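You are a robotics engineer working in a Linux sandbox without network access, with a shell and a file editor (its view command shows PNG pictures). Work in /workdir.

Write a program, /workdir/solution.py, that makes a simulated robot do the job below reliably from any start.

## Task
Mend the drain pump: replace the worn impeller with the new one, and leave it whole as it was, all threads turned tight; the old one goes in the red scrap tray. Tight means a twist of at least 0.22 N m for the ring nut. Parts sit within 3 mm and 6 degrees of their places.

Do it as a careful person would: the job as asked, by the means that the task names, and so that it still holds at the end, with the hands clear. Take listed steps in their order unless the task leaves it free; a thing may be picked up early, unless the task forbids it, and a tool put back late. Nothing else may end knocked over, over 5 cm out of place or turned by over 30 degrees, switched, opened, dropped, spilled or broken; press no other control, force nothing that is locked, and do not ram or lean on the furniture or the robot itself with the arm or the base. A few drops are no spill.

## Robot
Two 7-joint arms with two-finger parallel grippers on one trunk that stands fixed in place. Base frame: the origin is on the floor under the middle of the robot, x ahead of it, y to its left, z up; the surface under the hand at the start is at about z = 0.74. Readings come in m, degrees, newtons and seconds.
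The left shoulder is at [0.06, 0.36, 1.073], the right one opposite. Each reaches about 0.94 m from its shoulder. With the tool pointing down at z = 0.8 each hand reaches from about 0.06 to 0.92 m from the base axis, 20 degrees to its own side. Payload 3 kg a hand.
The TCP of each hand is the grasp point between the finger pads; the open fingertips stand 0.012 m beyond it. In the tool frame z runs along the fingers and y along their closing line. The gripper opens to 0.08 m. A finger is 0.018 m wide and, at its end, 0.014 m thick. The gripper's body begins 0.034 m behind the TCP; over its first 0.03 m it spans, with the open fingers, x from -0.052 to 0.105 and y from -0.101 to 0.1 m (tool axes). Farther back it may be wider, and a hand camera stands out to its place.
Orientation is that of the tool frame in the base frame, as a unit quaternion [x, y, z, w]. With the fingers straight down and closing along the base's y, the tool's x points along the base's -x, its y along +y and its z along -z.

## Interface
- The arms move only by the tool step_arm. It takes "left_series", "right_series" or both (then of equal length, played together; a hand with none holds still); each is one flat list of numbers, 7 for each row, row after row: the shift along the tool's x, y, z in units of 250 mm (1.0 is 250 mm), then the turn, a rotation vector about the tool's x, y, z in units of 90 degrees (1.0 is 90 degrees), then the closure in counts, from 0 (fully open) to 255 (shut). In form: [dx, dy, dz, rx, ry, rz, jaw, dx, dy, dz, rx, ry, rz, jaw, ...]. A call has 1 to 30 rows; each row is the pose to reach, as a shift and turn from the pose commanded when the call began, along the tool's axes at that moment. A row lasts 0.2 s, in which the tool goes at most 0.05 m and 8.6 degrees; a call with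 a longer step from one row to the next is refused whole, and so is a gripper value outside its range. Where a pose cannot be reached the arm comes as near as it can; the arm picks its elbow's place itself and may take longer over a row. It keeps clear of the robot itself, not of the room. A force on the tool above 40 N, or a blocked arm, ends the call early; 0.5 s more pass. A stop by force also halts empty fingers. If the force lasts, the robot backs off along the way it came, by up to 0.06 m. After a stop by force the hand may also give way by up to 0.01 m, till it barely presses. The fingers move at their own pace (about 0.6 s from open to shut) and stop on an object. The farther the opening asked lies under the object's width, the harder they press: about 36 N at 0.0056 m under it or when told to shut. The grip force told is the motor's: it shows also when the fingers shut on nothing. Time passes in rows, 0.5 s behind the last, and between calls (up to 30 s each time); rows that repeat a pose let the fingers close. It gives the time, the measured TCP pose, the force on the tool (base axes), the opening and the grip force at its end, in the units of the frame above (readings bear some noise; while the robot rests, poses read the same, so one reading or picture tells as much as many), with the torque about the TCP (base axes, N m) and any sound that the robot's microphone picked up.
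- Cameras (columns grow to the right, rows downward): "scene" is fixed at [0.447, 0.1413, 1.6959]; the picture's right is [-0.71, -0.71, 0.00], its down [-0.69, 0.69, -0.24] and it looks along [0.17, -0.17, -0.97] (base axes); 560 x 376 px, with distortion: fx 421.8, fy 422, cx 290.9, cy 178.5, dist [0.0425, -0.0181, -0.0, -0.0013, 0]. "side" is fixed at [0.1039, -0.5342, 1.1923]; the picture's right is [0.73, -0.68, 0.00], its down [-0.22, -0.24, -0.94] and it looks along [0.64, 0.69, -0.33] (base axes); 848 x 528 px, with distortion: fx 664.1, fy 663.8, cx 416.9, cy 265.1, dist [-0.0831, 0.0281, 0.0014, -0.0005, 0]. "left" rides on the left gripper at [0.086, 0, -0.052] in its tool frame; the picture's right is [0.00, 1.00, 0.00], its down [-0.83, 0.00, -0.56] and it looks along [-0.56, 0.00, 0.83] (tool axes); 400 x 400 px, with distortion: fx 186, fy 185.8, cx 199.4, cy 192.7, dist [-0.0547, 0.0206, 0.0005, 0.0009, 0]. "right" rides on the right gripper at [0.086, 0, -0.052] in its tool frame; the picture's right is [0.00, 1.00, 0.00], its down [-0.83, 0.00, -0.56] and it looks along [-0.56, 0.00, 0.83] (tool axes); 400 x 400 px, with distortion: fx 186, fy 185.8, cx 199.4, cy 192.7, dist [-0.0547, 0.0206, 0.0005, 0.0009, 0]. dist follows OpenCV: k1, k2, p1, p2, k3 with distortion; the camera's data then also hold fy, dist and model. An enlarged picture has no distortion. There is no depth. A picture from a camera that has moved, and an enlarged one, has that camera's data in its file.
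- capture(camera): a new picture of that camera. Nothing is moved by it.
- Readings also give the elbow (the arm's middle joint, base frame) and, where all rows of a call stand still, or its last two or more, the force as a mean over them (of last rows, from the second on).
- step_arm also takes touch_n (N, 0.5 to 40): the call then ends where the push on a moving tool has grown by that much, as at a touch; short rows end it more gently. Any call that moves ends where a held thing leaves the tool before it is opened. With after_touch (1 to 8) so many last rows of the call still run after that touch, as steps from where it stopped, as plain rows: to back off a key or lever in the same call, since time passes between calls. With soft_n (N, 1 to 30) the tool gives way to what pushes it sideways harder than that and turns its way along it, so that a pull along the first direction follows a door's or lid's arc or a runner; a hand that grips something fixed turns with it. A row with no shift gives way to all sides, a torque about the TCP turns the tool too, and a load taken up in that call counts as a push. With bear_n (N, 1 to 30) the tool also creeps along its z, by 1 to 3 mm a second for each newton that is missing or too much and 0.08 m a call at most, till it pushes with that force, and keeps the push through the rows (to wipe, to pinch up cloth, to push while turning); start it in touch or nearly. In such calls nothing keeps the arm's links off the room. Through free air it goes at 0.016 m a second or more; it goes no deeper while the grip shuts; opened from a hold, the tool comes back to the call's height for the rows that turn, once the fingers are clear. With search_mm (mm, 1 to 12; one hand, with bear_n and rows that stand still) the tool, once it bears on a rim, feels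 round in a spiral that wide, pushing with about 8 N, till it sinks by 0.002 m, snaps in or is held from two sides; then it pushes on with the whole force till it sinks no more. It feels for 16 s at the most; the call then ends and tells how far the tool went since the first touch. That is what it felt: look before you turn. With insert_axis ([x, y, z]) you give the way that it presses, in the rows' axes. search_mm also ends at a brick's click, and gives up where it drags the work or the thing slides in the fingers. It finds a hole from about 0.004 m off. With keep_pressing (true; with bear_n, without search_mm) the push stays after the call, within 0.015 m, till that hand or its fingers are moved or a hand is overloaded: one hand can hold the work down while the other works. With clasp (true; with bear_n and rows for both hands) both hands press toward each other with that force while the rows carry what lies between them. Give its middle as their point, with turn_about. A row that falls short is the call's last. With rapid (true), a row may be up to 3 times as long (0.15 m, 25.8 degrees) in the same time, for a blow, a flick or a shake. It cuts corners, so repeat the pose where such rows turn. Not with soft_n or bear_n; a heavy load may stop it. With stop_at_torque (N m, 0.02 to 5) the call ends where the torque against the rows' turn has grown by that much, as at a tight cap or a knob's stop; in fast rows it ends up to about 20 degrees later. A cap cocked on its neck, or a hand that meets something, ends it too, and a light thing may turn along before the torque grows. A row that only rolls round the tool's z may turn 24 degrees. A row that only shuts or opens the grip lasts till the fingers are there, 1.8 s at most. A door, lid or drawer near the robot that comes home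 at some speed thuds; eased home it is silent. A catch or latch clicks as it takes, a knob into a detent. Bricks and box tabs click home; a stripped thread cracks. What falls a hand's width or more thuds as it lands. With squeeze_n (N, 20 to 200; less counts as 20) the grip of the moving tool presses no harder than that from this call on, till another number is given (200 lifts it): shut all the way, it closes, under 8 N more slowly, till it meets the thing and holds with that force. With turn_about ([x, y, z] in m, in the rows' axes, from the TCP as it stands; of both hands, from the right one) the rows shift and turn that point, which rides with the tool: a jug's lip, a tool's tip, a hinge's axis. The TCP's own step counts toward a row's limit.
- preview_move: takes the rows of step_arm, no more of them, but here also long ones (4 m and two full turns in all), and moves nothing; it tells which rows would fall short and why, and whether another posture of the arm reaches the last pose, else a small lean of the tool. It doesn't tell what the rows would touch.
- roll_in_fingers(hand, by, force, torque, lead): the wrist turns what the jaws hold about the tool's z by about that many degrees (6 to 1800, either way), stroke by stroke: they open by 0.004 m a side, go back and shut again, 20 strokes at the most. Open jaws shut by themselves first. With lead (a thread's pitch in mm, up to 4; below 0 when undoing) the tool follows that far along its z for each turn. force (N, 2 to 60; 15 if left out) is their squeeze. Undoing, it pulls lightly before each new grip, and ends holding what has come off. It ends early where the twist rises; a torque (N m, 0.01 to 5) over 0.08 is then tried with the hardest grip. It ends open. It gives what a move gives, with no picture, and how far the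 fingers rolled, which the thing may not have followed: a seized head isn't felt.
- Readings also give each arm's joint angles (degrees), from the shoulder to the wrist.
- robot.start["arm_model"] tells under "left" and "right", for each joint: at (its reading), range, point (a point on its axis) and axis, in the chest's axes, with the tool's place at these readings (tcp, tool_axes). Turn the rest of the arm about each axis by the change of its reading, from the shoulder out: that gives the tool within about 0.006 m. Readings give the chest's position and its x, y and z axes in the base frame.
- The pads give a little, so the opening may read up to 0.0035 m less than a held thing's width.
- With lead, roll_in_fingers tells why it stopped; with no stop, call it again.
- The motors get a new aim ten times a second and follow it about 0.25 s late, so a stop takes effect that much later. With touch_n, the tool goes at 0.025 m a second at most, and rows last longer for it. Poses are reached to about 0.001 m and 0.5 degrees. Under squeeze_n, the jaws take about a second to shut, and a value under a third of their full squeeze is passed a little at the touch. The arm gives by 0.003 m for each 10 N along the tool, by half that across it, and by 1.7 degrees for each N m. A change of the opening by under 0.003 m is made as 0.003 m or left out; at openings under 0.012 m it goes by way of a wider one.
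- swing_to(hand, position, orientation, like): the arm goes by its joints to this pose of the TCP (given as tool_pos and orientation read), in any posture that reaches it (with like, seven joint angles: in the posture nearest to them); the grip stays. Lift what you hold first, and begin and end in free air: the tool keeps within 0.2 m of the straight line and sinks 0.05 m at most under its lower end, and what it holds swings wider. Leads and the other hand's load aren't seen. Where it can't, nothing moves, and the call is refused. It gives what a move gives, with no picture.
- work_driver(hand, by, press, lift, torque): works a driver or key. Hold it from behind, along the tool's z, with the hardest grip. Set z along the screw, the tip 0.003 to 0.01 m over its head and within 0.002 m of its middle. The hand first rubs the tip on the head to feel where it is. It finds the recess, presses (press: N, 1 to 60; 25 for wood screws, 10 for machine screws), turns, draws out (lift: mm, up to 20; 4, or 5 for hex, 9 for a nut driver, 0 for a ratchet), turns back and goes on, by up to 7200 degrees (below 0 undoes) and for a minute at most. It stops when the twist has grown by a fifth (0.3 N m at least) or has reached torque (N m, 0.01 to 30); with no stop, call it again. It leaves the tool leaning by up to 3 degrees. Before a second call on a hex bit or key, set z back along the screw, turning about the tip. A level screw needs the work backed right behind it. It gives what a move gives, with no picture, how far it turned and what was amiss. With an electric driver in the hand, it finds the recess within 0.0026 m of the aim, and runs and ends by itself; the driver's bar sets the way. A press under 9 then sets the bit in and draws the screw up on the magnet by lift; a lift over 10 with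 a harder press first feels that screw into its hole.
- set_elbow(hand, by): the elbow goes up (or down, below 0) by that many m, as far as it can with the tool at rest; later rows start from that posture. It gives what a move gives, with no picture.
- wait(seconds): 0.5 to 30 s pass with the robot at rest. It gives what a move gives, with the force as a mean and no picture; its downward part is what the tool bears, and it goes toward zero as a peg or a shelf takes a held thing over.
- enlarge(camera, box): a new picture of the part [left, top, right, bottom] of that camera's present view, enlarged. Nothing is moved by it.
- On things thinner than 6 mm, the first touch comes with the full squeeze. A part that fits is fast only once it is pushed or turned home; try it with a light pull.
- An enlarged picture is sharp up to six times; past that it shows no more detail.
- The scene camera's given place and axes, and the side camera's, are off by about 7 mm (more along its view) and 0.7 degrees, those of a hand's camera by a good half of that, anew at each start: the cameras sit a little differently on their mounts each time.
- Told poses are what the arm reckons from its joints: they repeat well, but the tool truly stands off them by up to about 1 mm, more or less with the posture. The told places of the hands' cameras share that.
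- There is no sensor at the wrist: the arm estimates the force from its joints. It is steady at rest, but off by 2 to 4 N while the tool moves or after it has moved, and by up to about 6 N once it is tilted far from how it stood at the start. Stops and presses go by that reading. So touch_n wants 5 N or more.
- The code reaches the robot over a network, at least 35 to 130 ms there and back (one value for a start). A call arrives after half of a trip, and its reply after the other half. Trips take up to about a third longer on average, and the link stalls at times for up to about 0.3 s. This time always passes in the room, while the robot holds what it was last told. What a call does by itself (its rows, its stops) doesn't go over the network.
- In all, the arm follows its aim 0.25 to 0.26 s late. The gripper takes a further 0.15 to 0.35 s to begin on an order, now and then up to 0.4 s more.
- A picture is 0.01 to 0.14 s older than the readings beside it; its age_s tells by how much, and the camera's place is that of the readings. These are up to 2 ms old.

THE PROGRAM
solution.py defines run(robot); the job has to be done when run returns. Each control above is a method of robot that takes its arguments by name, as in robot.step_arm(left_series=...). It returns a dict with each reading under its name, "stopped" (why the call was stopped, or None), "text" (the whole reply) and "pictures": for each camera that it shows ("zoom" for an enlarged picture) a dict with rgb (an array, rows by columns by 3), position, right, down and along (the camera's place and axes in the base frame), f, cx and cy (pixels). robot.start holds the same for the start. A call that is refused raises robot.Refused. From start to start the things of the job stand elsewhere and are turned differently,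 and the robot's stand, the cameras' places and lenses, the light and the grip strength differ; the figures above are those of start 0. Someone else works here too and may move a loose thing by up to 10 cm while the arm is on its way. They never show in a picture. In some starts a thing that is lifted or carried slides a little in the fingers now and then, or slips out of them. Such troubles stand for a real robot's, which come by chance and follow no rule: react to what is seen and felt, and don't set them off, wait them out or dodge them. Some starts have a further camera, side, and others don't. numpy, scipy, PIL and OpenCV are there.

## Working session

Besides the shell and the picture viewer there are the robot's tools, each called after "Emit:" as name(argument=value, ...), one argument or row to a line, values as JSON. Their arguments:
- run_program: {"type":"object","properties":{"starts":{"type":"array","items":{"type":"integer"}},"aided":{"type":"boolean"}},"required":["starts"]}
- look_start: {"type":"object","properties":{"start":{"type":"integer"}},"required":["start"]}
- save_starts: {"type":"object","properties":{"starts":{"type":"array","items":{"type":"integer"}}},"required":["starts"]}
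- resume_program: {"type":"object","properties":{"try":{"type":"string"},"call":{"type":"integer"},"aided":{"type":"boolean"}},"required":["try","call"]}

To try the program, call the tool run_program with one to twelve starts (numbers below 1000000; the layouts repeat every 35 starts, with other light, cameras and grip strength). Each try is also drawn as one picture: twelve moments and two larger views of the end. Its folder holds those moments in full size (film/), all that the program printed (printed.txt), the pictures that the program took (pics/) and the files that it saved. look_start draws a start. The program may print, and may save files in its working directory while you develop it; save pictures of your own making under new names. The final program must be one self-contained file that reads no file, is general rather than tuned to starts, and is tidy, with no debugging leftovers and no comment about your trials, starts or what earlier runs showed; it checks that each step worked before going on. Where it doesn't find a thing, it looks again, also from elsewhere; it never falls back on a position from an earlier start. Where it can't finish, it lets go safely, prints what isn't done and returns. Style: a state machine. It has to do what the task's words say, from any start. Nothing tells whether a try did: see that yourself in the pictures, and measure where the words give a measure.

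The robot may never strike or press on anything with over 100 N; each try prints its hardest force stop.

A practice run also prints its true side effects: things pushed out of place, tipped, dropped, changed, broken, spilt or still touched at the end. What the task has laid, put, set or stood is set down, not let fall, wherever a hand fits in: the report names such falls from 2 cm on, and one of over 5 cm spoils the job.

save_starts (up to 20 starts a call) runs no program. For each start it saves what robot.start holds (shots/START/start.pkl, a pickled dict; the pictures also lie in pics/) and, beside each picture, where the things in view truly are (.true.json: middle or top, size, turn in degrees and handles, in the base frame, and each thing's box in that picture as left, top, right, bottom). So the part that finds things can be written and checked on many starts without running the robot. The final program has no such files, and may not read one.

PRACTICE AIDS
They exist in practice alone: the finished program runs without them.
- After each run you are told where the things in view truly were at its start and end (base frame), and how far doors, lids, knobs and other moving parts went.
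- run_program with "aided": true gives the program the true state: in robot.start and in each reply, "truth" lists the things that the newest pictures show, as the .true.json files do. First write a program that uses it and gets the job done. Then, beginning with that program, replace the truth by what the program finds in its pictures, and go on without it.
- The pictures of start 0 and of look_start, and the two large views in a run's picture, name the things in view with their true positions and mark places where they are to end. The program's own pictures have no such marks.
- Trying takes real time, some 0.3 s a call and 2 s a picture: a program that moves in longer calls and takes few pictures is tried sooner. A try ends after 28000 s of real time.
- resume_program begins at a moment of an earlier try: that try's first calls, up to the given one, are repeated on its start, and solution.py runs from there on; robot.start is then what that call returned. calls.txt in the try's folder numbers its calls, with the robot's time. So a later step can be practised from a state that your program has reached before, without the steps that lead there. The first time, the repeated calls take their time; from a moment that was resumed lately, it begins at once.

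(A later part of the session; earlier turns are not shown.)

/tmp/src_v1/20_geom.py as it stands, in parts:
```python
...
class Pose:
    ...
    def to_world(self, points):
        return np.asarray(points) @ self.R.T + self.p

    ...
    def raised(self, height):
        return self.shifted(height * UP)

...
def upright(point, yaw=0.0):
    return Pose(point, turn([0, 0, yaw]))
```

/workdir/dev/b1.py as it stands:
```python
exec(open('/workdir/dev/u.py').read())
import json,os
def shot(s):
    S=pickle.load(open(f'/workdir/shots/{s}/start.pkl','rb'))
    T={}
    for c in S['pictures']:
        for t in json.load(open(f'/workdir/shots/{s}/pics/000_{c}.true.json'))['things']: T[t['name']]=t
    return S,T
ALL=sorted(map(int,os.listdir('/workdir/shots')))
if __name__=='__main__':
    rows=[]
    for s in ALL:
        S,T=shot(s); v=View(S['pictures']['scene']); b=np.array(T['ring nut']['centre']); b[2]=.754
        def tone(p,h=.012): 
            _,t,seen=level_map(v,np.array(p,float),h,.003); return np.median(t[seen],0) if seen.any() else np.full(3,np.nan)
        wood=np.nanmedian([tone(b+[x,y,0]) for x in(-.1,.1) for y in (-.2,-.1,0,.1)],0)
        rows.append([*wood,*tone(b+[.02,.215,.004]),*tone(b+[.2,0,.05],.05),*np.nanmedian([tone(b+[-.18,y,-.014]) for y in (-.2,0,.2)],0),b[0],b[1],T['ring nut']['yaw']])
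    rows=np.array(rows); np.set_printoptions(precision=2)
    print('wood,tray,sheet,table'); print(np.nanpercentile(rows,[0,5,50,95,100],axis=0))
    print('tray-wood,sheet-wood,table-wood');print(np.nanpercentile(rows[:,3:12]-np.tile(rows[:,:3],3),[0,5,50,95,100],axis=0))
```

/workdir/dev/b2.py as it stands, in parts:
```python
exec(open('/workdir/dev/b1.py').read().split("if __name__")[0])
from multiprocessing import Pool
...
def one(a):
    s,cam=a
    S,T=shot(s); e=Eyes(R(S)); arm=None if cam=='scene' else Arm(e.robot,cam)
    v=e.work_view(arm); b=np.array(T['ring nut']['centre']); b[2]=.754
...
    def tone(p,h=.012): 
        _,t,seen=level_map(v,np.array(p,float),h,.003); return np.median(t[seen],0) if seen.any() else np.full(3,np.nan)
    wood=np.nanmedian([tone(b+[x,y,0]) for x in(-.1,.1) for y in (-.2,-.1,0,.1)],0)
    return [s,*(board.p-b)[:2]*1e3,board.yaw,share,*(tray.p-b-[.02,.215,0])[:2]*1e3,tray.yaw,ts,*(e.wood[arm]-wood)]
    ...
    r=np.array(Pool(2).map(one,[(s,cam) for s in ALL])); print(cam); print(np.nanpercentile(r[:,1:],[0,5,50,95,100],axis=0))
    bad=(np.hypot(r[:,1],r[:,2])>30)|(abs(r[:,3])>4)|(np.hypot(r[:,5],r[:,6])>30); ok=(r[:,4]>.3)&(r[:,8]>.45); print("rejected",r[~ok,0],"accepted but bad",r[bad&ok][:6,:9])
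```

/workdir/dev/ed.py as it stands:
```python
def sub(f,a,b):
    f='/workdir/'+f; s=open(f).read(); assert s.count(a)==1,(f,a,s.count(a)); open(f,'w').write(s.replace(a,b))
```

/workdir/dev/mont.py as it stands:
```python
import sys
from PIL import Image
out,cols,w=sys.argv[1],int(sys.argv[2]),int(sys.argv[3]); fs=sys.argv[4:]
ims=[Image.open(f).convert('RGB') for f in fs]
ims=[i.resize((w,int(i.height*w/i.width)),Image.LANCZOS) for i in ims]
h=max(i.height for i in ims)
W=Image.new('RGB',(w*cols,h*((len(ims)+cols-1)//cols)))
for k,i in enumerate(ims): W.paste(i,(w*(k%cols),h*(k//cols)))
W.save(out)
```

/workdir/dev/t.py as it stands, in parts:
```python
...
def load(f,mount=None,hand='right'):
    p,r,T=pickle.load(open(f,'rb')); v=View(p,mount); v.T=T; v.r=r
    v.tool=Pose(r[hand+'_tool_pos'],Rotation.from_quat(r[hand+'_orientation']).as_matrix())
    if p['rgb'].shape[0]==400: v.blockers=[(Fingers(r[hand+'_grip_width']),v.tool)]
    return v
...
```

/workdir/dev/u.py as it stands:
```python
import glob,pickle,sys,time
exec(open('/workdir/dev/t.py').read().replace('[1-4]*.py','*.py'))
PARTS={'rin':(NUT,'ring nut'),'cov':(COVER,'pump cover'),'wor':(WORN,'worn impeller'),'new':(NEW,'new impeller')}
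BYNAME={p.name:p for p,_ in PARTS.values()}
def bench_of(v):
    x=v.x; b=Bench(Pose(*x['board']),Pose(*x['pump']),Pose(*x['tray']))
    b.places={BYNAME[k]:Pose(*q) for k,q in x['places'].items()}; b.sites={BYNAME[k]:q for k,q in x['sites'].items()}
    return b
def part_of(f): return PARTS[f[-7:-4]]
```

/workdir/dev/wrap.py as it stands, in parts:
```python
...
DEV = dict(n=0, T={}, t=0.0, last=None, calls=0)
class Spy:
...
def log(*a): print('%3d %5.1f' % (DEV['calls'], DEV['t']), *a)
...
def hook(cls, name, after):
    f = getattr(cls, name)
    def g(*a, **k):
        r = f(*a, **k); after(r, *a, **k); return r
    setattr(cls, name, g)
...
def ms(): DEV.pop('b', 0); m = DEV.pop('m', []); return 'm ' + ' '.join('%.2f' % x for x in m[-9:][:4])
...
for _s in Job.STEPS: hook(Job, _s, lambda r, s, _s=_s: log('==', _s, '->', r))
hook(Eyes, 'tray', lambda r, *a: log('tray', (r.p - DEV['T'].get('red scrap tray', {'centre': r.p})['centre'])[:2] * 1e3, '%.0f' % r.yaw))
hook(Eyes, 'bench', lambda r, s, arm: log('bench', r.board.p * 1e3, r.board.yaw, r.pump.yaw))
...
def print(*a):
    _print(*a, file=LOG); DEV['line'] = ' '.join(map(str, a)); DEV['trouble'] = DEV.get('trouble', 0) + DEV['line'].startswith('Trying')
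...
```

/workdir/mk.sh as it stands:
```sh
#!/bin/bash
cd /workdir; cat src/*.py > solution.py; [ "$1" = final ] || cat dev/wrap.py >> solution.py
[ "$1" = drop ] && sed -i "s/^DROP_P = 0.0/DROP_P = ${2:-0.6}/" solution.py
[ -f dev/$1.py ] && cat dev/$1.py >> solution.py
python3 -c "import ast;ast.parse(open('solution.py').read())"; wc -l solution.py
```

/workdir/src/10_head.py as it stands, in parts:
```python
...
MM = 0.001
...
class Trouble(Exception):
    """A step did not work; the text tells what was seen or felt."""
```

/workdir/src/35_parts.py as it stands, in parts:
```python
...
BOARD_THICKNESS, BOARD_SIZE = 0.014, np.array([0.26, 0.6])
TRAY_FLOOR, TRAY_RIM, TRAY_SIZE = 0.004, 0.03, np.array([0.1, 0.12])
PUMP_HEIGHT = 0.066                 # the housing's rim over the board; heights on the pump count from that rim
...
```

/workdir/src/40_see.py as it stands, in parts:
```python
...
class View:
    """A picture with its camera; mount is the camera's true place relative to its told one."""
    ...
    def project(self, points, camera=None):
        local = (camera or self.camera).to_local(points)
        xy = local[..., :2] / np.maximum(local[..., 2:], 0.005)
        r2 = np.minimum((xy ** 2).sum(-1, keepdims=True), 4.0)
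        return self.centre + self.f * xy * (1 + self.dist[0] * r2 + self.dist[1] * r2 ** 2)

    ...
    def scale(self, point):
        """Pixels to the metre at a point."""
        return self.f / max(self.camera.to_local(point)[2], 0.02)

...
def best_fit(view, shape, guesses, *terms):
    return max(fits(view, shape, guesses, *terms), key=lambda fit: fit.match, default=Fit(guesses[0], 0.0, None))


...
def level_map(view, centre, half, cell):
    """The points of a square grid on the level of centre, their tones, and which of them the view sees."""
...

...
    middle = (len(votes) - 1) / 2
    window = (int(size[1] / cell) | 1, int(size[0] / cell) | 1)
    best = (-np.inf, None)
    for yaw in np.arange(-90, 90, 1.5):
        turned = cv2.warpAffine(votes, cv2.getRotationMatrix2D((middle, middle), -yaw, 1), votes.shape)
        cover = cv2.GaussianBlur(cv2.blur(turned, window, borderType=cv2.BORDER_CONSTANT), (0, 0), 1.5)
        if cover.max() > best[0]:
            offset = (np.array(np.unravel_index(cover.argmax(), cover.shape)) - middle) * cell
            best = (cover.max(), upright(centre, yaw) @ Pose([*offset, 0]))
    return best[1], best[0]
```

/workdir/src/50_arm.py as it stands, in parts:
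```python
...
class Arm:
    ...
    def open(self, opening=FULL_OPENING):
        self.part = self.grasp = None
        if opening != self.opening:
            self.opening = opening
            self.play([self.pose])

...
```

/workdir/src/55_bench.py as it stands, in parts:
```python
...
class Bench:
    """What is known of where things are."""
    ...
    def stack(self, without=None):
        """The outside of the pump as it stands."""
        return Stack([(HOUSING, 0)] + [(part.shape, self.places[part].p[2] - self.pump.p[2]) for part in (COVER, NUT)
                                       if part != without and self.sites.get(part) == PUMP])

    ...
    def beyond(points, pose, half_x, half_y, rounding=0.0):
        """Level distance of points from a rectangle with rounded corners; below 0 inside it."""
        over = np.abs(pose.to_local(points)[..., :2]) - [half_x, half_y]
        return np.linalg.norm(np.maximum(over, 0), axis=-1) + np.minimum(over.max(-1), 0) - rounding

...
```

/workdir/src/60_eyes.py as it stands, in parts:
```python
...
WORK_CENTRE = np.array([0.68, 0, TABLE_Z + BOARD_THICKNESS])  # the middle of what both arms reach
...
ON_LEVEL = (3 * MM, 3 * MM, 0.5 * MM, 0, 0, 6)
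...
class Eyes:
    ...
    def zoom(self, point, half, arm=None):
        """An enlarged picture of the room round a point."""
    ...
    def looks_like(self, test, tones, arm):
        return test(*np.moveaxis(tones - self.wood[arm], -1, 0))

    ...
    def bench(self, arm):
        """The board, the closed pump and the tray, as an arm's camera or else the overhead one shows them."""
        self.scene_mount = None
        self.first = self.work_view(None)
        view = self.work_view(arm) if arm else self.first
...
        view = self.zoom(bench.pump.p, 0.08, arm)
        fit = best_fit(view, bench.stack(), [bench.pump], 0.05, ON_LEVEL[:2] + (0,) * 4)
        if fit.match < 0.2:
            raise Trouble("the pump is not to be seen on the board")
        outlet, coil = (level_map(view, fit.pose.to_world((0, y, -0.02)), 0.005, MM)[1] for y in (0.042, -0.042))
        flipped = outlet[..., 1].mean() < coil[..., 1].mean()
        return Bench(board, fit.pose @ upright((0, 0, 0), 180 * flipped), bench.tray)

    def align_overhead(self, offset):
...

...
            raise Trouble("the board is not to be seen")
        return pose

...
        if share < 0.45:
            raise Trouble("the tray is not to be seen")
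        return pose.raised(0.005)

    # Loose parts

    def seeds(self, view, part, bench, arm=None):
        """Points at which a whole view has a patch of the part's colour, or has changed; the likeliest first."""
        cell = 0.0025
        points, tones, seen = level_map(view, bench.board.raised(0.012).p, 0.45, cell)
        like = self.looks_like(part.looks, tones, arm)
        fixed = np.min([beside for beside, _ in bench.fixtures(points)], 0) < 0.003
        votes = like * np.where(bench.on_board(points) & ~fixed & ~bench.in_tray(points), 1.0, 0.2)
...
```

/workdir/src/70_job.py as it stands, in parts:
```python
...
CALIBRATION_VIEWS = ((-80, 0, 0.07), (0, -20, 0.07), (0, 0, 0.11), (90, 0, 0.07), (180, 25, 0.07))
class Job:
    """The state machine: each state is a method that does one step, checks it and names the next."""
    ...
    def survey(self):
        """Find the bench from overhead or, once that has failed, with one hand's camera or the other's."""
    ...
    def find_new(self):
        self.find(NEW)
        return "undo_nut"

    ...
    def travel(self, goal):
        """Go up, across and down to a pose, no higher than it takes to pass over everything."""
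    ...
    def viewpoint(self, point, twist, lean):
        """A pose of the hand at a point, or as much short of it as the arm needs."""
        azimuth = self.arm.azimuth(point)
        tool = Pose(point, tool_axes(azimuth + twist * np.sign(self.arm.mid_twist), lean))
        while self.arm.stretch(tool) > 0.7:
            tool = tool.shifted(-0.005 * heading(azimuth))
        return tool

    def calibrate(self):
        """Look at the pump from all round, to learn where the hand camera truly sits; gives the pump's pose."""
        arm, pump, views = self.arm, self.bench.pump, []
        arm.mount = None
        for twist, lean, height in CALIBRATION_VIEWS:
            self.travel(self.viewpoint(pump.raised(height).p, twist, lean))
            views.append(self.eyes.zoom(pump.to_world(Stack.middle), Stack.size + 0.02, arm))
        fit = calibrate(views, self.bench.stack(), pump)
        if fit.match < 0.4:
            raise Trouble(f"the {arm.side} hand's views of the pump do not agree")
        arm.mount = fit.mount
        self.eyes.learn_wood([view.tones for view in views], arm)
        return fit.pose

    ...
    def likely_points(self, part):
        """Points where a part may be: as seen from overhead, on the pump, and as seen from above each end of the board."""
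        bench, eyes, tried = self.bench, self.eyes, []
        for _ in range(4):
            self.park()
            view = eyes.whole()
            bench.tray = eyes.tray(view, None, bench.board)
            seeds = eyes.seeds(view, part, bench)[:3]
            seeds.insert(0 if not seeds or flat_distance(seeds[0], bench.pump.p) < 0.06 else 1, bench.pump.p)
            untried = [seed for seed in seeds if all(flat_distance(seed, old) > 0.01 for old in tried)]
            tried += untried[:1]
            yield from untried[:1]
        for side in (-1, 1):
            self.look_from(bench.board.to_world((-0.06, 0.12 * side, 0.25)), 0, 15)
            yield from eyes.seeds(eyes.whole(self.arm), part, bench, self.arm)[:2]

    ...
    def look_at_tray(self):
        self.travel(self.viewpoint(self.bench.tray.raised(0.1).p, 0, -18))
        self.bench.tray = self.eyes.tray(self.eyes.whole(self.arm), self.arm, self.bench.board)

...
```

```bash
cd /workdir && cat > /tmp/e.py <<'EOF'
exec(open('/workdir/dev/ed.py').read())
E='src/60_eyes.py'; J='src/70_job.py'
sub(E,'''        board, share = self.rectangle(view, arm, is_wood, BOARD_SIZE, WORK_CENTRE, 0.55, 0.005)
        if share < 0.25:
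            raise Trouble("the board is not to be seen")
        bench = Bench(board, board.raised(PUMP_HEIGHT), self.tray(view, arm, board.raised(TRAY_RIM).p, 0.45))
''','''        board = self.board(view, arm)
        bench = Bench(board, board.raised(PUMP_HEIGHT), self.tray(view, arm, board))
''')
s=open('/workdir/'+E).read()
a=s.index('    def rectangle'); b=s.index('    # Loose parts')
s=s[:a]+'''    def board(self, view, arm):
        _, tones, seen = level_map(view, WORK_CENTRE, 0.55, 0.005)
        pose, share = find_rectangle(self.looks_like(is_wood, tones, arm), seen, BOARD_SIZE, WORK_CENTRE, 0.005)
        if share < 0.3:
            raise Trouble("the board is not to be seen")
        return pose

    def tray(self, view, arm, board):
        centre = board.raised(TRAY_RIM - 0.005).p
        points, tones, seen = level_map(view, centre, 0.42, 0.003)
        near = Bench.beyond(points, board, *BOARD_SIZE / 2) < 0.06
        pose, share = find_rectangle(self.looks_like(is_red, tones, arm) & near, seen, TRAY_SIZE, centre, 0.003)
        if share < 0.45:
            raise Trouble("the tray is not to be seen")
        return pose.raised(0.005)

'''+s[b:]
open('/workdir/'+E,'w').write(s)
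sub('src/40_see.py','''def find_rectangle(votes, size, centre, cell):
    """The rectangle of a size that has the best mean vote on a grid about centre, and that mean."""
''','''def find_rectangle(marked, seen, size, centre, cell):
    """The rectangle of a size that best covers the marked cells of a grid about centre, and how well (up to 1)."""
    votes = np.where(marked, 1, -1).astype(np.float32) * seen
''')
sub(J,'eyes.tray(view, None, bench.board.raised(TRAY_RIM).p, 0.45)','eyes.tray(view, None, bench.board)')
sub(J,'self.arm, self.bench.tray.p, 0.18)','self.arm, self.bench.board)')
sub('dev/b2.py','''    board,share=e.rectangle(v,arm,is_wood,BOARD_SIZE,WORK_CENTRE,.55,.005)
    tray,ts=e.rectangle(v,arm,is_red,TRAY_SIZE,board.raised(.025).p,.45,.003)
''','''    global find_rectangle
    L=[]; f=find_rectangle
    find_rectangle=lambda *a:(L.append(f(*a)),(L[-1][0],1))[1]
    e.tray(v,arm,e.board(v,arm)); find_rectangle=f
    (board,share),(tray,ts)=L
''')
sub('dev/b2.py','Pool(8)','Pool(2)')
sub('dev/b2.py','print(bad.sum(), r[bad][:6,:9])','ok=(r[:,4]>.3)&(r[:,8]>.45); print("rejected",r[~ok,0],"accepted but bad",r[bad&ok][:6,:9])')
EOF
python3 /tmp/e.py; OMP_NUM_THREADS=1 python3 dev/b2.py 2>&1 | grep -v -i warn
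```

```text
scene
[[ -21.2  -585.41   -1.5     0.03 -440.   -380.41  -90.      0.     -0.13   -0.01   -0.  ]
 [ -15.    -15.      0.      0.19  -15.6   -18.3   -26.4     0.47   -0.08   -0.01   -0.  ]
 [   0.      0.      0.      0.57   -0.56   -3.4     0.      0.93   -0.02    0.      0.  ]
 [  15.     16.5     0.      0.62   16.6    15.3     0.      0.96    0.03    0.01    0.  ]
 [ 558.52  414.88   66.      0.64  639.21  619.88   78.      0.97    0.31    0.03    0.01]]
rejected [   5.    6.    7.   13.   21.   25. 1027. 1028. 1030. 1034. 1036. 1040. 1042. 1050. 1068. 1074. 1077.] accepted but bad [[18.    5.   30.    0.    0.58  6.   25.    0.    0.94]]
right
[[ -15.    -15.     -1.5     0.35 -445.    -47.17  -90.      0.     -0.22   -0.01   -0.  ]
 [ -10.    -10.      0.      0.42  -14.32  -35.27  -84.      0.21   -0.14   -0.01   -0.  ]
 [  -5.     -5.      0.      0.5    -2.92   -7.      0.      0.93   -0.02    0.      0.  ]
 [   5.      5.      0.      0.55    7.09   14.3     0.      0.99    0.07    0.01    0.  ]
 [  10.      5.      1.5     0.58   14.    210.     84.      0.99    0.36    0.01    0.02]]
rejected [   0.    2.    6.    9.   15.   24.   27. 1005. 1008. 1020. 1023. 1024. 1029. 1039. 1042. 1050. 1059. 1064. 1066. 1074. 1075.] accepted but bad [[   5.      0.    -10.      0.      0.52    1.15  -33.96   -9.      0.6 ]
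 [   8.    -15.      0.      0.      0.52  -13.7   -30.2    -7.5     0.65]
 [  17.      0.     -5.      0.      0.51   -3.33  -34.24  -84.      0.53]
 [1015.     -5.      0.      0.      0.45   -6.59  -35.72   -3.      0.81]
 [1025.     -5.     -5.      0.      0.35   -4.67  -35.16  -16.5     0.64]
 [1034.     -5.     -5.      0.      0.49   -7.    -31.      0.      0.86]]
left
[[-366.97 -389.55  -90.      0.   -806.97 -184.55  -90.      0.     -1.14   -0.01   -0.  ]
 [ -10.    -10.     -1.5     0.22   -9.     -9.    -90.      0.     -0.17   -0.01   -0.  ]
 [   0.      0.      0.      0.39   -1.     -2.      0.      0.94   -0.01    0.      0.  ]
 [ 476.34  497.3     0.      0.52   36.34  720.25    0.      0.96    0.18    0.02    0.01]
 [ 567.98  650.     84.      0.55  855.41  855.      0.      0.98    0.52    0.32    0.08]]
rejected [   5.   10.   13.   14.   20.   28.   30. 1003. 1004. 1009. 1018. 1022. 1023. 1025. 1028. 1031. 1032. 1034. 1039. 1042. 1045. 1046. 1049. 1052. 1054. 1057. 1063. 1074. 1075. 1078.] accepted but bad []
```

```bash
cd /workdir && cat > dev/b3.py <<'EOF'
exec(open('/workdir/dev/b1.py').read().split("if __name__")[0])
E=[]
for s in ALL:
    S,T=shot(s); v=View(S['pictures']['scene'])
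    t=[t for t in json.load(open(f'/workdir/shots/{s}/pics/000_scene.true.json'))['things'] if t['name']=='ring nut']
    if not t: continue
    t=t[0]; b=t['box']; c=np.array(t['centre'])
    E.append((np.linalg.norm(v.project(c)-[(b[0]+b[2])/2-.5,(b[1]+b[3])/2-.5])/v.scale(c)*1e3,s))
E.sort(); print(len(E),[(round(e),s) for e,s in E[::-1][:10]],E[len(E)//2])
EOF
python3 dev/b3.py
```

```text
115 [(27, 18), (25, 1007), (24, 1015), (22, 1012), (22, 10), (20, 19), (19, 1002), (19, 1014), (19, 1038), (18, 11)] (np.float64(8.88873873651589), 1016)
```

```bash
cd /workdir && cat > /tmp/e.py <<'EOF'
exec(open('/workdir/dev/ed.py').read())
E='src/60_eyes.py'; J='src/70_job.py'
sub(E,'''        view = self.zoom(bench.pump.p, 0.08, arm)
        fit = best_fit(view, bench.stack(), [bench.pump], 0.05, ON_LEVEL[:2] + (0,) * 4)
        if fit.match < 0.2:
            raise Trouble("the pump is not to be seen on the board")
        outlet, coil = (level_map(view, fit.pose.to_world((0, y, -0.02)), 0.005, MM)[1] for y in (0.042, -0.042))
        flipped = outlet[..., 1].mean() < coil[..., 1].mean()
        return Bench(board, fit.pose @ upright((0, 0, 0), 180 * flipped), bench.tray)
''','''        view, pump = self.search_pump(arm, bench)
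        outlet, coil = (level_map(view, pump.to_world((0, y, -0.02)), 0.005, MM)[1] for y in (0.042, -0.042))
        flipped = outlet[..., 1].mean() < coil[..., 1].mean()
        return Bench(board, pump @ upright((0, 0, 0), 180 * flipped), bench.tray)

    def search_pump(self, arm, bench):
        """A view of the room round the pump, and the pump's rough pose in it."""
        view = self.zoom(bench.pump.p, 0.085, arm)
        fit = best_fit(view, bench.stack(), [bench.pump], 0.05, ON_LEVEL[:2] + (0,) * 4)
        if fit.match < 0.2:
            raise Trouble("the pump is not to be seen on the board")
        return view, fit.pose
''')
sub(J,'''        arm, pump, views = self.arm, self.bench.pump, []
        arm.mount = None
''','''        arm, views = self.arm, []
        arm.mount = None
        self.travel(self.viewpoint(self.bench.pump.raised(0.12).p, CALIBRATION_VIEWS[0][0], 0))
        _, pump = self.eyes.search_pump(arm, self.bench)
''')
EOF
python3 /tmp/e.py; cat > dev/survey.py <<'EOF'
hook(Eyes, 'search_pump', lambda r, s, arm, b: log('search', arm and arm.side, (r[1].p - DEV['T']['ring nut']['centre'])[:2] * 1e3, ms()))
_fr = find_rectangle
def find_rectangle(*a):
    r = _fr(*a); log('share %.2f' % r[1]); return r
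def run(robot):
    job = Job(Spy(robot))
    for k in range(3):
        try:
            job.survey(); log('RESULT', k, (job.bench.pump.p - DEV['T']['ring nut']['centre']) * 1e3, (job.bench.board.p - DEV['T']['ring nut']['centre'])[:2] * 1e3, job.bench.pump.yaw, [np.round(w, 2).tolist() for w in job.eyes.wood.values()])
            job.find_new()
        except Exception: print(traceback.format_exc()[-400:])
EOF
./mk.sh survey
```

```text
1600 solution.py
```

Emit:
run_program(
  starts=[40,18,1060,1008,13,1030],
  aided=true,
)

```text
start 40: the program ran to its end; ended at 103 s after 75 calls; force stops 0; side effects: none; picture: runs/023_start40/film.png
truly, at the start (base frame, m): new impeller middle [0.75, -0.195, 0.77], turned -125.0 degrees; pump cover middle [0.705, -0.05, 0.834], turned -90.0 degrees; ring nut middle [0.705, -0.05, 0.819], turned -90.0 degrees; worn impeller middle [0.705, -0.05, 0.816], turned -90.0 degrees; pump scrap top [0.725, 0.165, 0.758], turned -90.0 degrees; red scrap tray middle [0.725, 0.165, 0.769], turned -90.0 degrees; drain pump body middle [0.705, -0.043, 0.787], turned -90.0 degrees; drain pump board middle [0.705, -0.05, 0.751], turned -90.0 degrees
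truly, at the end (base frame, m): new impeller middle [0.75, -0.195, 0.77], turned -125.0 degrees; pump cover middle [0.705, -0.05, 0.834], turned -90.0 degrees; ring nut middle [0.705, -0.05, 0.819], turned -90.0 degrees; worn impeller middle [0.705, -0.05, 0.816], turned -90.0 degrees; pump scrap top [0.725, 0.165, 0.758], turned -90.0 degrees; drain pump body middle [0.705, -0.043, 0.787], turned -90.0 degrees; drain pump board middle [0.705, -0.05, 0.751], turned -90.0 degrees; orange tape gun middle [0.941, -0.426, 0.782], turned 0.0 degrees; drain pump leaflet middle [0.973, 0.01, 0.873], turned -87.0 degrees; orange gun brake knob middle [0.903, -0.516, 0.823], turned to 0.0 degrees (shut 0.0, open 180.0); empty tape core middle [0.903, -0.516, 0.783], turned 150.0 degrees; orange gun hub middle [0.904, -0.516, 0.777], turned to -0.0 degrees (shut 0.0, open 360.0); red scrap tray middle [0.725, 0.165, 0.769], turned -90.0 degrees
truly, parts that move: orange gun tape guide turns from 0 (shut) to 38 (open) degrees: -0.2 at the start, -0.2 to -0.2 on the way, -0.2 at the end; orange gun roller turns from 0 (shut) to 360 (open) degrees: -0 at the start, -0 to -0 on the way, -0 at the end; orange gun brake knob turns from 0 (shut) to 180 (open) degrees: 0 at the start, 0 to 0 on the way, 0 at the end; orange gun hub turns from 0 (shut) to 360 (open) degrees: -0 at the start, -0 to -0 on the way, -0 at the end

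start 18: the program ran to its end; ended at 145 s after 104 calls; force stops 0; side effects: none; picture: runs/023_start18/film.png
truly, at the start (base frame, m): new impeller middle [0.749, -0.232, 0.77], turned 178.0 degrees; pump cover middle [0.755, -0.1, 0.834], turned -90.0 degrees; ring nut middle [0.755, -0.1, 0.819], turned -90.0 degrees; worn impeller middle [0.755, -0.1, 0.816], turned -90.0 degrees; pump scrap top [0.775, 0.115, 0.758], turned -90.0 degrees; drain pump body middle [0.755, -0.093, 0.787], turned -90.0 degrees; drain pump board middle [0.755, -0.1, 0.751], turned -90.0 degrees; red scrap tray middle [0.775, 0.115, 0.769], turned -90.0 degrees
truly, at the end (base frame, m): new impeller middle [0.749, -0.232, 0.77], turned 178.0 degrees; pump cover middle [0.755, -0.1, 0.834], turned -90.0 degrees; ring nut middle [0.755, -0.1, 0.819], turned -90.0 degrees; pump scrap top [0.775, 0.115, 0.758], turned -90.0 degrees; drain pump body middle [0.755, -0.093, 0.787], turned -90.0 degrees; drain pump board middle [0.755, -0.1, 0.751], turned -90.0 degrees; drain pump leaflet middle [1.031, -0.052, 0.873], turned -90.0 degrees; red scrap tray middle [0.775, 0.115, 0.769], turned -90.0 degrees; orange tape gun middle [1.008, -0.502, 0.782], turned 5.0 degrees; orange gun tape guide middle [1.05, -0.497, 0.786], turned to -0.2 degrees (shut 0.0, open 38.0)
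truly, parts that move: orange gun tape guide turns from 0 (shut) to 38 (open) degrees: -0.2 at the start, -0.2 to -0.2 on the way, -0.2 at the end; orange gun hub turns from 0 (shut) to 360 (open) degrees: -0 at the start, -0 to -0 on the way, -0 at the end; orange gun roller turns from 0 (shut) to 360 (open) degrees: -0 at the start, -0 to -0 on the way, -0 at the end

start 1060: the program ran to its end; ended at 108 s after 76 calls; force stops 0; side effects: none; picture: runs/023_start1060/film.png
truly, at the start (base frame, m): new impeller middle [0.753, -0.289, 0.77], turned -17.0 degrees; pump cover middle [0.755, -0.15, 0.834], turned -90.0 degrees; ring nut middle [0.755, -0.15, 0.819], turned -90.0 degrees; worn impeller middle [0.755, -0.15, 0.816], turned -90.0 degrees; pump scrap top [0.775, 0.065, 0.758], turned -90.0 degrees; red scrap tray middle [0.775, 0.065, 0.769], turned -90.0 degrees; drain pump body middle [0.755, -0.143, 0.787], turned -90.0 degrees; drain pump board middle [0.755, -0.15, 0.751], turned -90.0 degrees
truly, at the end (base frame, m): new impeller middle [0.753, -0.289, 0.77], turned -17.0 degrees; pump cover middle [0.755, -0.15, 0.834], turned -90.0 degrees; ring nut middle [0.755, -0.15, 0.819], turned -90.0 degrees; worn impeller middle [0.755, -0.15, 0.816], turned -90.0 degrees; pump scrap top [0.775, 0.065, 0.758], turned -90.0 degrees; red scrap tray middle [0.775, 0.065, 0.769], turned -90.0 degrees
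truly, parts that move: orange gun tape guide turns from 0 (shut) to 38 (open) degrees: -0.2 at the start, -0.2 to -0.2 on the way, -0.2 at the end; orange gun brake knob turns from 0 (shut) to 180 (open) degrees: 0 at the start, 0 to 0 on the way, 0 at the end; orange gun hub turns from 0 (shut) to 360 (open) degrees: -0 at the start, -0 to -0 on the way, -0 at the end

start 1008: the program ran to its end; ended at 147 s after 105 calls; force stops 0; side effects: none; picture: runs/023_start1008/film.png
truly, at the start (base frame, m): new impeller middle [0.747, -0.21, 0.77], turned -156.0 degrees; pump cover middle [0.705, -0.05, 0.834], turned -90.0 degrees; ring nut middle [0.705, -0.05, 0.819], turned -90.0 degrees; worn impeller middle [0.705, -0.05, 0.816], turned -90.0 degrees; pump scrap top [0.725, 0.165, 0.758], turned -90.0 degrees; red scrap tray middle [0.725, 0.165, 0.769], turned -90.0 degrees; drain pump body middle [0.705, -0.043, 0.787], turned -90.0 degrees; drain pump board middle [0.705, -0.05, 0.751], turned -90.0 degrees
truly, at the end (base frame, m): new impeller middle [0.747, -0.21, 0.77], turned -156.0 degrees; pump cover middle [0.705, -0.05, 0.834], turned -90.0 degrees; ring nut middle [0.705, -0.05, 0.819], turned -90.0 degrees; worn impeller middle [0.705, -0.05, 0.816], turned -90.0 degrees; pump scrap top [0.725, 0.165, 0.758], turned -90.0 degrees; drain pump body middle [0.705, -0.043, 0.787], turned -90.0 degrees; drain pump board middle [0.705, -0.05, 0.751], turned -90.0 degrees; drain pump leaflet middle [0.971, -0.128, 0.873], turned -88.0 degrees; orange tape gun middle [0.957, -0.488, 0.782], turned -5.0 degrees; red scrap tray middle [0.725, 0.165, 0.769], turned -90.0 degrees; orange gun tape guide middle [0.999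, -0.49, 0.786], turned to -0.2 degrees (shut 0.0, open 38.0); orange gun brake knob middle [0.911, -0.574, 0.823], turned to 0.0 degrees (shut 0.0, open 180.0); empty tape core middle [0.91, -0.574, 0.783], turned 145.0 degrees; orange gun hub middle [0.911, -0.575, 0.777], turned to -0.0 degrees (shut 0.0, open 360.0); orange gun roller middle [1.014, -0.519, 0.782], turned to -0.0 degrees (shut 0.0, open 360.0)
truly, parts that move: orange gun tape guide turns from 0 (shut) to 38 (open) degrees: -0.2 at the start, -0.2 to -0.2 on the way, -0.2 at the end; orange gun brake knob turns from 0 (shut) to 180 (open) degrees: 0 at the start, 0 to 0 on the way, 0 at the end; orange gun hub turns from 0 (shut) to 360 (open) degrees: -0 at the start, -0 to -0 on the way, -0 at the end; orange gun roller turns from 0 (shut) to 360 (open) degrees: -0 at the start, -0 to -0 on the way, -0 at the end

start 13: the program ran to its end; ended at 311 s after 140 calls; force stops 0; side effects: none; picture: runs/023_start13/film.png
truly, at the start (base frame, m): new impeller middle [0.72, -0.194, 0.77], turned -32.0 degrees; pump cover middle [0.705, -0.1, 0.834], turned -90.0 degrees; ring nut middle [0.705, -0.1, 0.819], turned -90.0 degrees; worn impeller middle [0.705, -0.1, 0.816], turned -90.0 degrees; pump scrap top [0.725, 0.115, 0.758], turned -90.0 degrees; red scrap tray middle [0.725, 0.115, 0.769], turned -90.0 degrees; drain pump body middle [0.705, -0.093, 0.787], turned -90.0 degrees; drain pump board middle [0.705, -0.1, 0.751], turned -90.0 degrees
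truly, at the end (base frame, m): new impeller middle [0.72, -0.194, 0.77], turned -32.0 degrees; pump cover middle [0.705, -0.1, 0.834], turned -90.0 degrees; ring nut middle [0.705, -0.1, 0.819], turned -90.0 degrees; worn impeller middle [0.705, -0.1, 0.816], turned -90.0 degrees; pump scrap top [0.725, 0.115, 0.758], turned -90.0 degrees; drain pump body middle [0.705, -0.093, 0.787], turned -90.0 degrees; drain pump board middle [0.705, -0.1, 0.751], turned -90.0 degrees; drain pump leaflet middle [0.987, -0.092, 0.873], turned -88.0 degrees; red scrap tray middle [0.725, 0.115, 0.769], turned -90.0 degrees; orange tape gun middle [0.955, -0.552, 0.782], turned 8.0 degrees

start 1030: the program ran to its end; ended at 148 s after 104 calls; force stops 0; side effects: none; picture: runs/023_start1030/film.png
truly, at the start (base frame, m): new impeller middle [0.782, -0.008, 0.77], turned -177.0 degrees; pump cover middle [0.705, -0.05, 0.834], turned -90.0 degrees; ring nut middle [0.705, -0.05, 0.819], turned -90.0 degrees; worn impeller middle [0.705, -0.05, 0.816], turned -90.0 degrees; pump scrap top [0.725, 0.165, 0.758], turned -90.0 degrees; drain pump body middle [0.705, -0.043, 0.787], turned -90.0 degrees; drain pump board middle [0.705, -0.05, 0.751], turned -90.0 degrees; red scrap tray middle [0.725, 0.165, 0.769], turned -90.0 degrees
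truly, at the end (base frame, m): new impeller middle [0.782, -0.008, 0.77], turned -177.0 degrees; pump cover middle [0.705, -0.05, 0.834], turned -90.0 degrees; ring nut middle [0.705, -0.05, 0.819], turned -90.0 degrees; worn impeller middle [0.705, -0.05, 0.816], turned -90.0 degrees; pump scrap top [0.725, 0.165, 0.758], turned -90.0 degrees; drain pump body middle [0.705, -0.043, 0.787], turned -90.0 degrees; drain pump board middle [0.705, -0.05, 0.751], turned -90.0 degrees; drain pump leaflet middle [0.97, -0.048, 0.873], turned -88.0 degrees; red scrap tray middle [0.725, 0.165, 0.769], turned -90.0 degrees; clear tape roll middle [1.002, 0.323, 0.776], turned -88.0 degrees
```

```bash
cd /workdir && for d in runs/023*; do echo "# $d"; grep -vE "== |bench|tray|^  File|^    |Traceback|^$" $d/log.txt | sed -e "s/'centre': //; s/'tilt'://; s/  */ /g" | cut -c1-130 | awk '/share/{printf "%s ",$NF; next} /RESULT/{print substr($0,1,75);next} /calib/{next} /seeds/{next} {print}'; done | cut -c1-170
```

```text
# runs/023_start1008
0.58 0.94  6 6.3 search None [-8.9 4.3] m 0.56
 9 11.1 search right [ 1.2 -5.3] m 0.28
 24 26.5 RESULT 0 [ 0.6 -0.1 0.4] [0.7 1.1] 1.5000000000000002 [[4.76000022
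0.94  33 43.5 find 3 new impeller at [ 748.2 -206.4 765.4] err [ 0.6 -0.1 -0.5] yaw 24/-156 tilt 0.0/0 0.61 0.60 
0.52 0.97  40 52.5 search right [ 0.9 -1.3] m 0.58
 45 62.7 search right [ 4. -8.2] m 0.32
 60 78.0 RESULT 1 [ 0.4 -0.2 1.3] [-0.4 -3.9] 0.0 [[4.760000228881836, 0.15
0.94  69 96.0 find 6 new impeller at [ 737.1 -201.4 766.3] err [ 0.8 -0.2 0.3] yaw 24/-156 tilt 0.0/0 0.62 0.54 
0.50 0.96  76 104.8 search left [-0.4 -7.3] m 0.42
 81 115.1 search right [ 4.6 -6.5] m 0.32
 96 130.6 RESULT 2 [ 0.5 -0.2 -0.4] [-0.7 -3.5] -1.5000000000000002 [[4.75,
0.94 105 147.4 find 9 new impeller at [ 739.3 -201. 764.6] err [ 0.6 -0. -1. ] yaw 24/-156 tilt 0.0/0 0.61 0.57 
# runs/023_start1030
0.60 0.95  6 6.7 search None [-6.7 2.9] m 0.64
 9 11.9 search right [ 4.4 -2.6] m 0.55
 24 27.5 RESULT 0 [ 0.2 -0.5 1.3] [0.8 1.1] -1.5000000000000002 [[4.7899999
0.96  32 44.4 find 3 new impeller at [780.8 -8.9 766.3] err [-0.3 -0.6 0.4] yaw 3/-177 tilt 0.0/0 0.57 0.62 
0.49 0.82  39 53.5 search right [ 1.7 -1.3] m 0.47
 44 62.2 search right [ 3.2 -2. ] m 0.55
 59 77.7 RESULT 1 [-0.3 -0.3 0.8] [-2. -4.] 0.0 [[4.829999923706055, 0.4199
0.96  68 95.1 find 6 new impeller at [773. -4. 765.8] err [-0.3 -0.5 1.1] yaw 2/-177 tilt 0.0/0 0.54 0.62 
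0.48 0.95  75 104.1 search left [5.8 2.8] m 0.49
 80 113.0 search right [ 3.2 -2.4] m 0.56
 95 129.2 RESULT 2 [-0.3 -0.4 0.6] [-1. -3.3] 0.0 [[4.789999961853027, 0.40
0.96 104 147.9 find 9 new impeller at [774. -5.8 765.6] err [-0.3 -0.1 1.3] yaw 3/-177 tilt 0.0/0 0.51 0.60 
# runs/023_start1060
0.60 0.95  6 6.5 search None [9.6 8. ] m 0.59
 9 11.4 search right [-1.5 -3.6] m 0.57
 24 27.7 RESULT 0 [0.5 1.1 1.1] [0.9 3.1] 0.0 [[4.96999979019165, 0.4900000
0.95  33 44.9 find 3 new impeller at [ 750.9 -286.9 766.1] err [0.8 0.9 0.6] yaw 73/-17 tilt 0.0/0 0.62 0.61 
0.43 0.96  40 53.9 search right [-0. 0.6] m 0.53
 45 64.4 search right [-2.1 -3.5] m 0.59
 60 80.9 RESULT 1 [0. 1.2 0.5] [-3.8 3.6] -1.5000000000000002 [[4.960000038
0.95  69 97.7 find 6 new impeller at [ 761.2 -278.9 765.5] err [ 0.4 1.5 -0.7] yaw 74/-17 tilt 0.0/0 0.65 0.61 
0.51 0.96 k); return r
<run_path>.Trouble: the pump is not to be seen on the board
# runs/023_start13
0.61 0.96  6 6.0 search None [-5.6 4.5] m 0.64
 9 10.7 search right [ 1. -6.7] m 0.60
 24 26.0 RESULT 0 [-0.5 -0.6 0.7] [ 0.1 -0.1] 0.0 [[4.739999771118164, 0.21
0.96  33 43.4 find 3 new impeller at [ 717.6 -195.1 765.7] err [-0.7 -0.7 0.7] yaw 58/-32 tilt 0.0/0 0.59 0.59 
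0.46 0.93  40 52.0 search right [-1. -0.8] m 0.57
 45 63.8 search right [ 1. -6.7] m 0.60
 59 78.5 RESULT 1 [-0.3 -0.7 0.6] [-4.3 -4.9] 0.0 [[4.75, 0.219999998807907
0.96  68 95.7 find 6 new impeller at [703.2 -37.4 765.6] None None 
0.96  77 139.3 find 9 new impeller at [ 704.7 -100.7 819.6] None None 
0.96  86 182.2 find 12 new impeller at [ 713.2 -189.9 765.6] err [-0.5 -0.6 -0.1] yaw 58/-32 tilt 0.0/0 0.61 0.62 
0.45 0.95  93 191.8 search left [2.8 0.8] m 0.40
 98 203.7 search right [ 0.9 -6.5] m 0.61
113 218.9 RESULT 2 [-0.5 -0.7 0.9] [-3.3 -1.4] 180.0 [[4.730000019073486, 0
0.96 122 236.5 find 15 new impeller at [569.2 111.1 765.9] None None 
0.96 131 269.0 find 18 new impeller at [ 704.5 -100.7 819.9] None None 
0.96 140 311.3 find 21 new impeller at [ 711.7 -188.9 765.9] err [-0.4 -0.4 0.9] yaw 58/-32 tilt 0.0/0 0.58 0.62 
# runs/023_start18
0.58 0.94  6 6.2 search None [ 2.5 24.8] m 0.60
 9 11.1 search right [-0.4 0.3] m 0.54
 24 26.8 RESULT 0 [-0.5 -0.9 0.7] [2. 4.3] 0.0 [[4.760000228881836, 0.34000
0.94  33 43.9 find 3 new impeller at [ 747. -228.2 765.7] err [-0.3 -1.1 0.5] yaw 88/178 tilt 0.0/0 0.61 0.52 
0.40 0.81  40 52.8 search right [-0. -0.6] m 0.50
 45 62.4 search right [0.1 0.4] m 0.56
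 60 78.0 RESULT 1 [-0.2 -1.2 0.3] [-5.2 -0.6] 0.0 [[4.760000228881836, 0.34
0.94  69 94.5 find 6 new impeller at [ 749.8 -203.1 765.3] err [-0.6 -0.8 -0.1] yaw 87/178 tilt 0.0/0 0.51 0.60 
0.37 0.95  76 104.3 search left [1.3 2.9] m 0.38
 81 113.6 search right [-0.1 0.7] m 0.58
 95 128.5 RESULT 2 [-0.4 -1.2 0.8] [-1.6 1. ] 180.0 [[4.760000228881836, 0.
0.93 104 145.0 find 9 new impeller at [ 750.9 -201.5 765.8] err [-0.4 -1. 1. ] yaw -3/178 tilt 0.2/0 0.59 0.60 
# runs/023_start40
0.52 0.94  6 7.5 search None [-13.6 -7. ] m 0.60
 9 12.0 search right [ 0.5 -1.1] m 0.38
 24 27.0 RESULT 0 [0.4 0.6 0.5] [-0.9 -7.5] 0.0 [[4.949999809265137, 0.4099
0.94  33 45.1 find 3 new impeller at [ 746.6 -192.5 765.5] err [ 0.7 0.5 -0. ] yaw 55/-125 tilt 0.0/0 0.58 0.53 
0.49 0.43 0.47 0.94  46 61.7 search left [-5. 3.] m 0.48
 51 70.7 search right [ 1.1 -0.8] m 0.40
 66 85.6 RESULT 2 [0.7 1. 1.6] [ 0.7 -1.9] 0.0 [[4.949999809265137, 0.40999
0.93  75 103.4 find 6 new impeller at [ 733.2 -201.9 766.6] err [ 0.7 0.7 -0.1] yaw 55/-125 tilt 0.0/0 0.58 0.56 
```

```bash
cd /workdir && python3 dev/mont.py v/a.png 4 400 $(for s in 1008 40 1030 18; do ls runs/023_start$s/pics/*_zoom.png | sed -n 2p; done) $(for s in 1008 40 1030 18; do ls runs/023_start$s/pics/*_zoom.png | sed -n 3p; done)
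```

```text
(no output)
```

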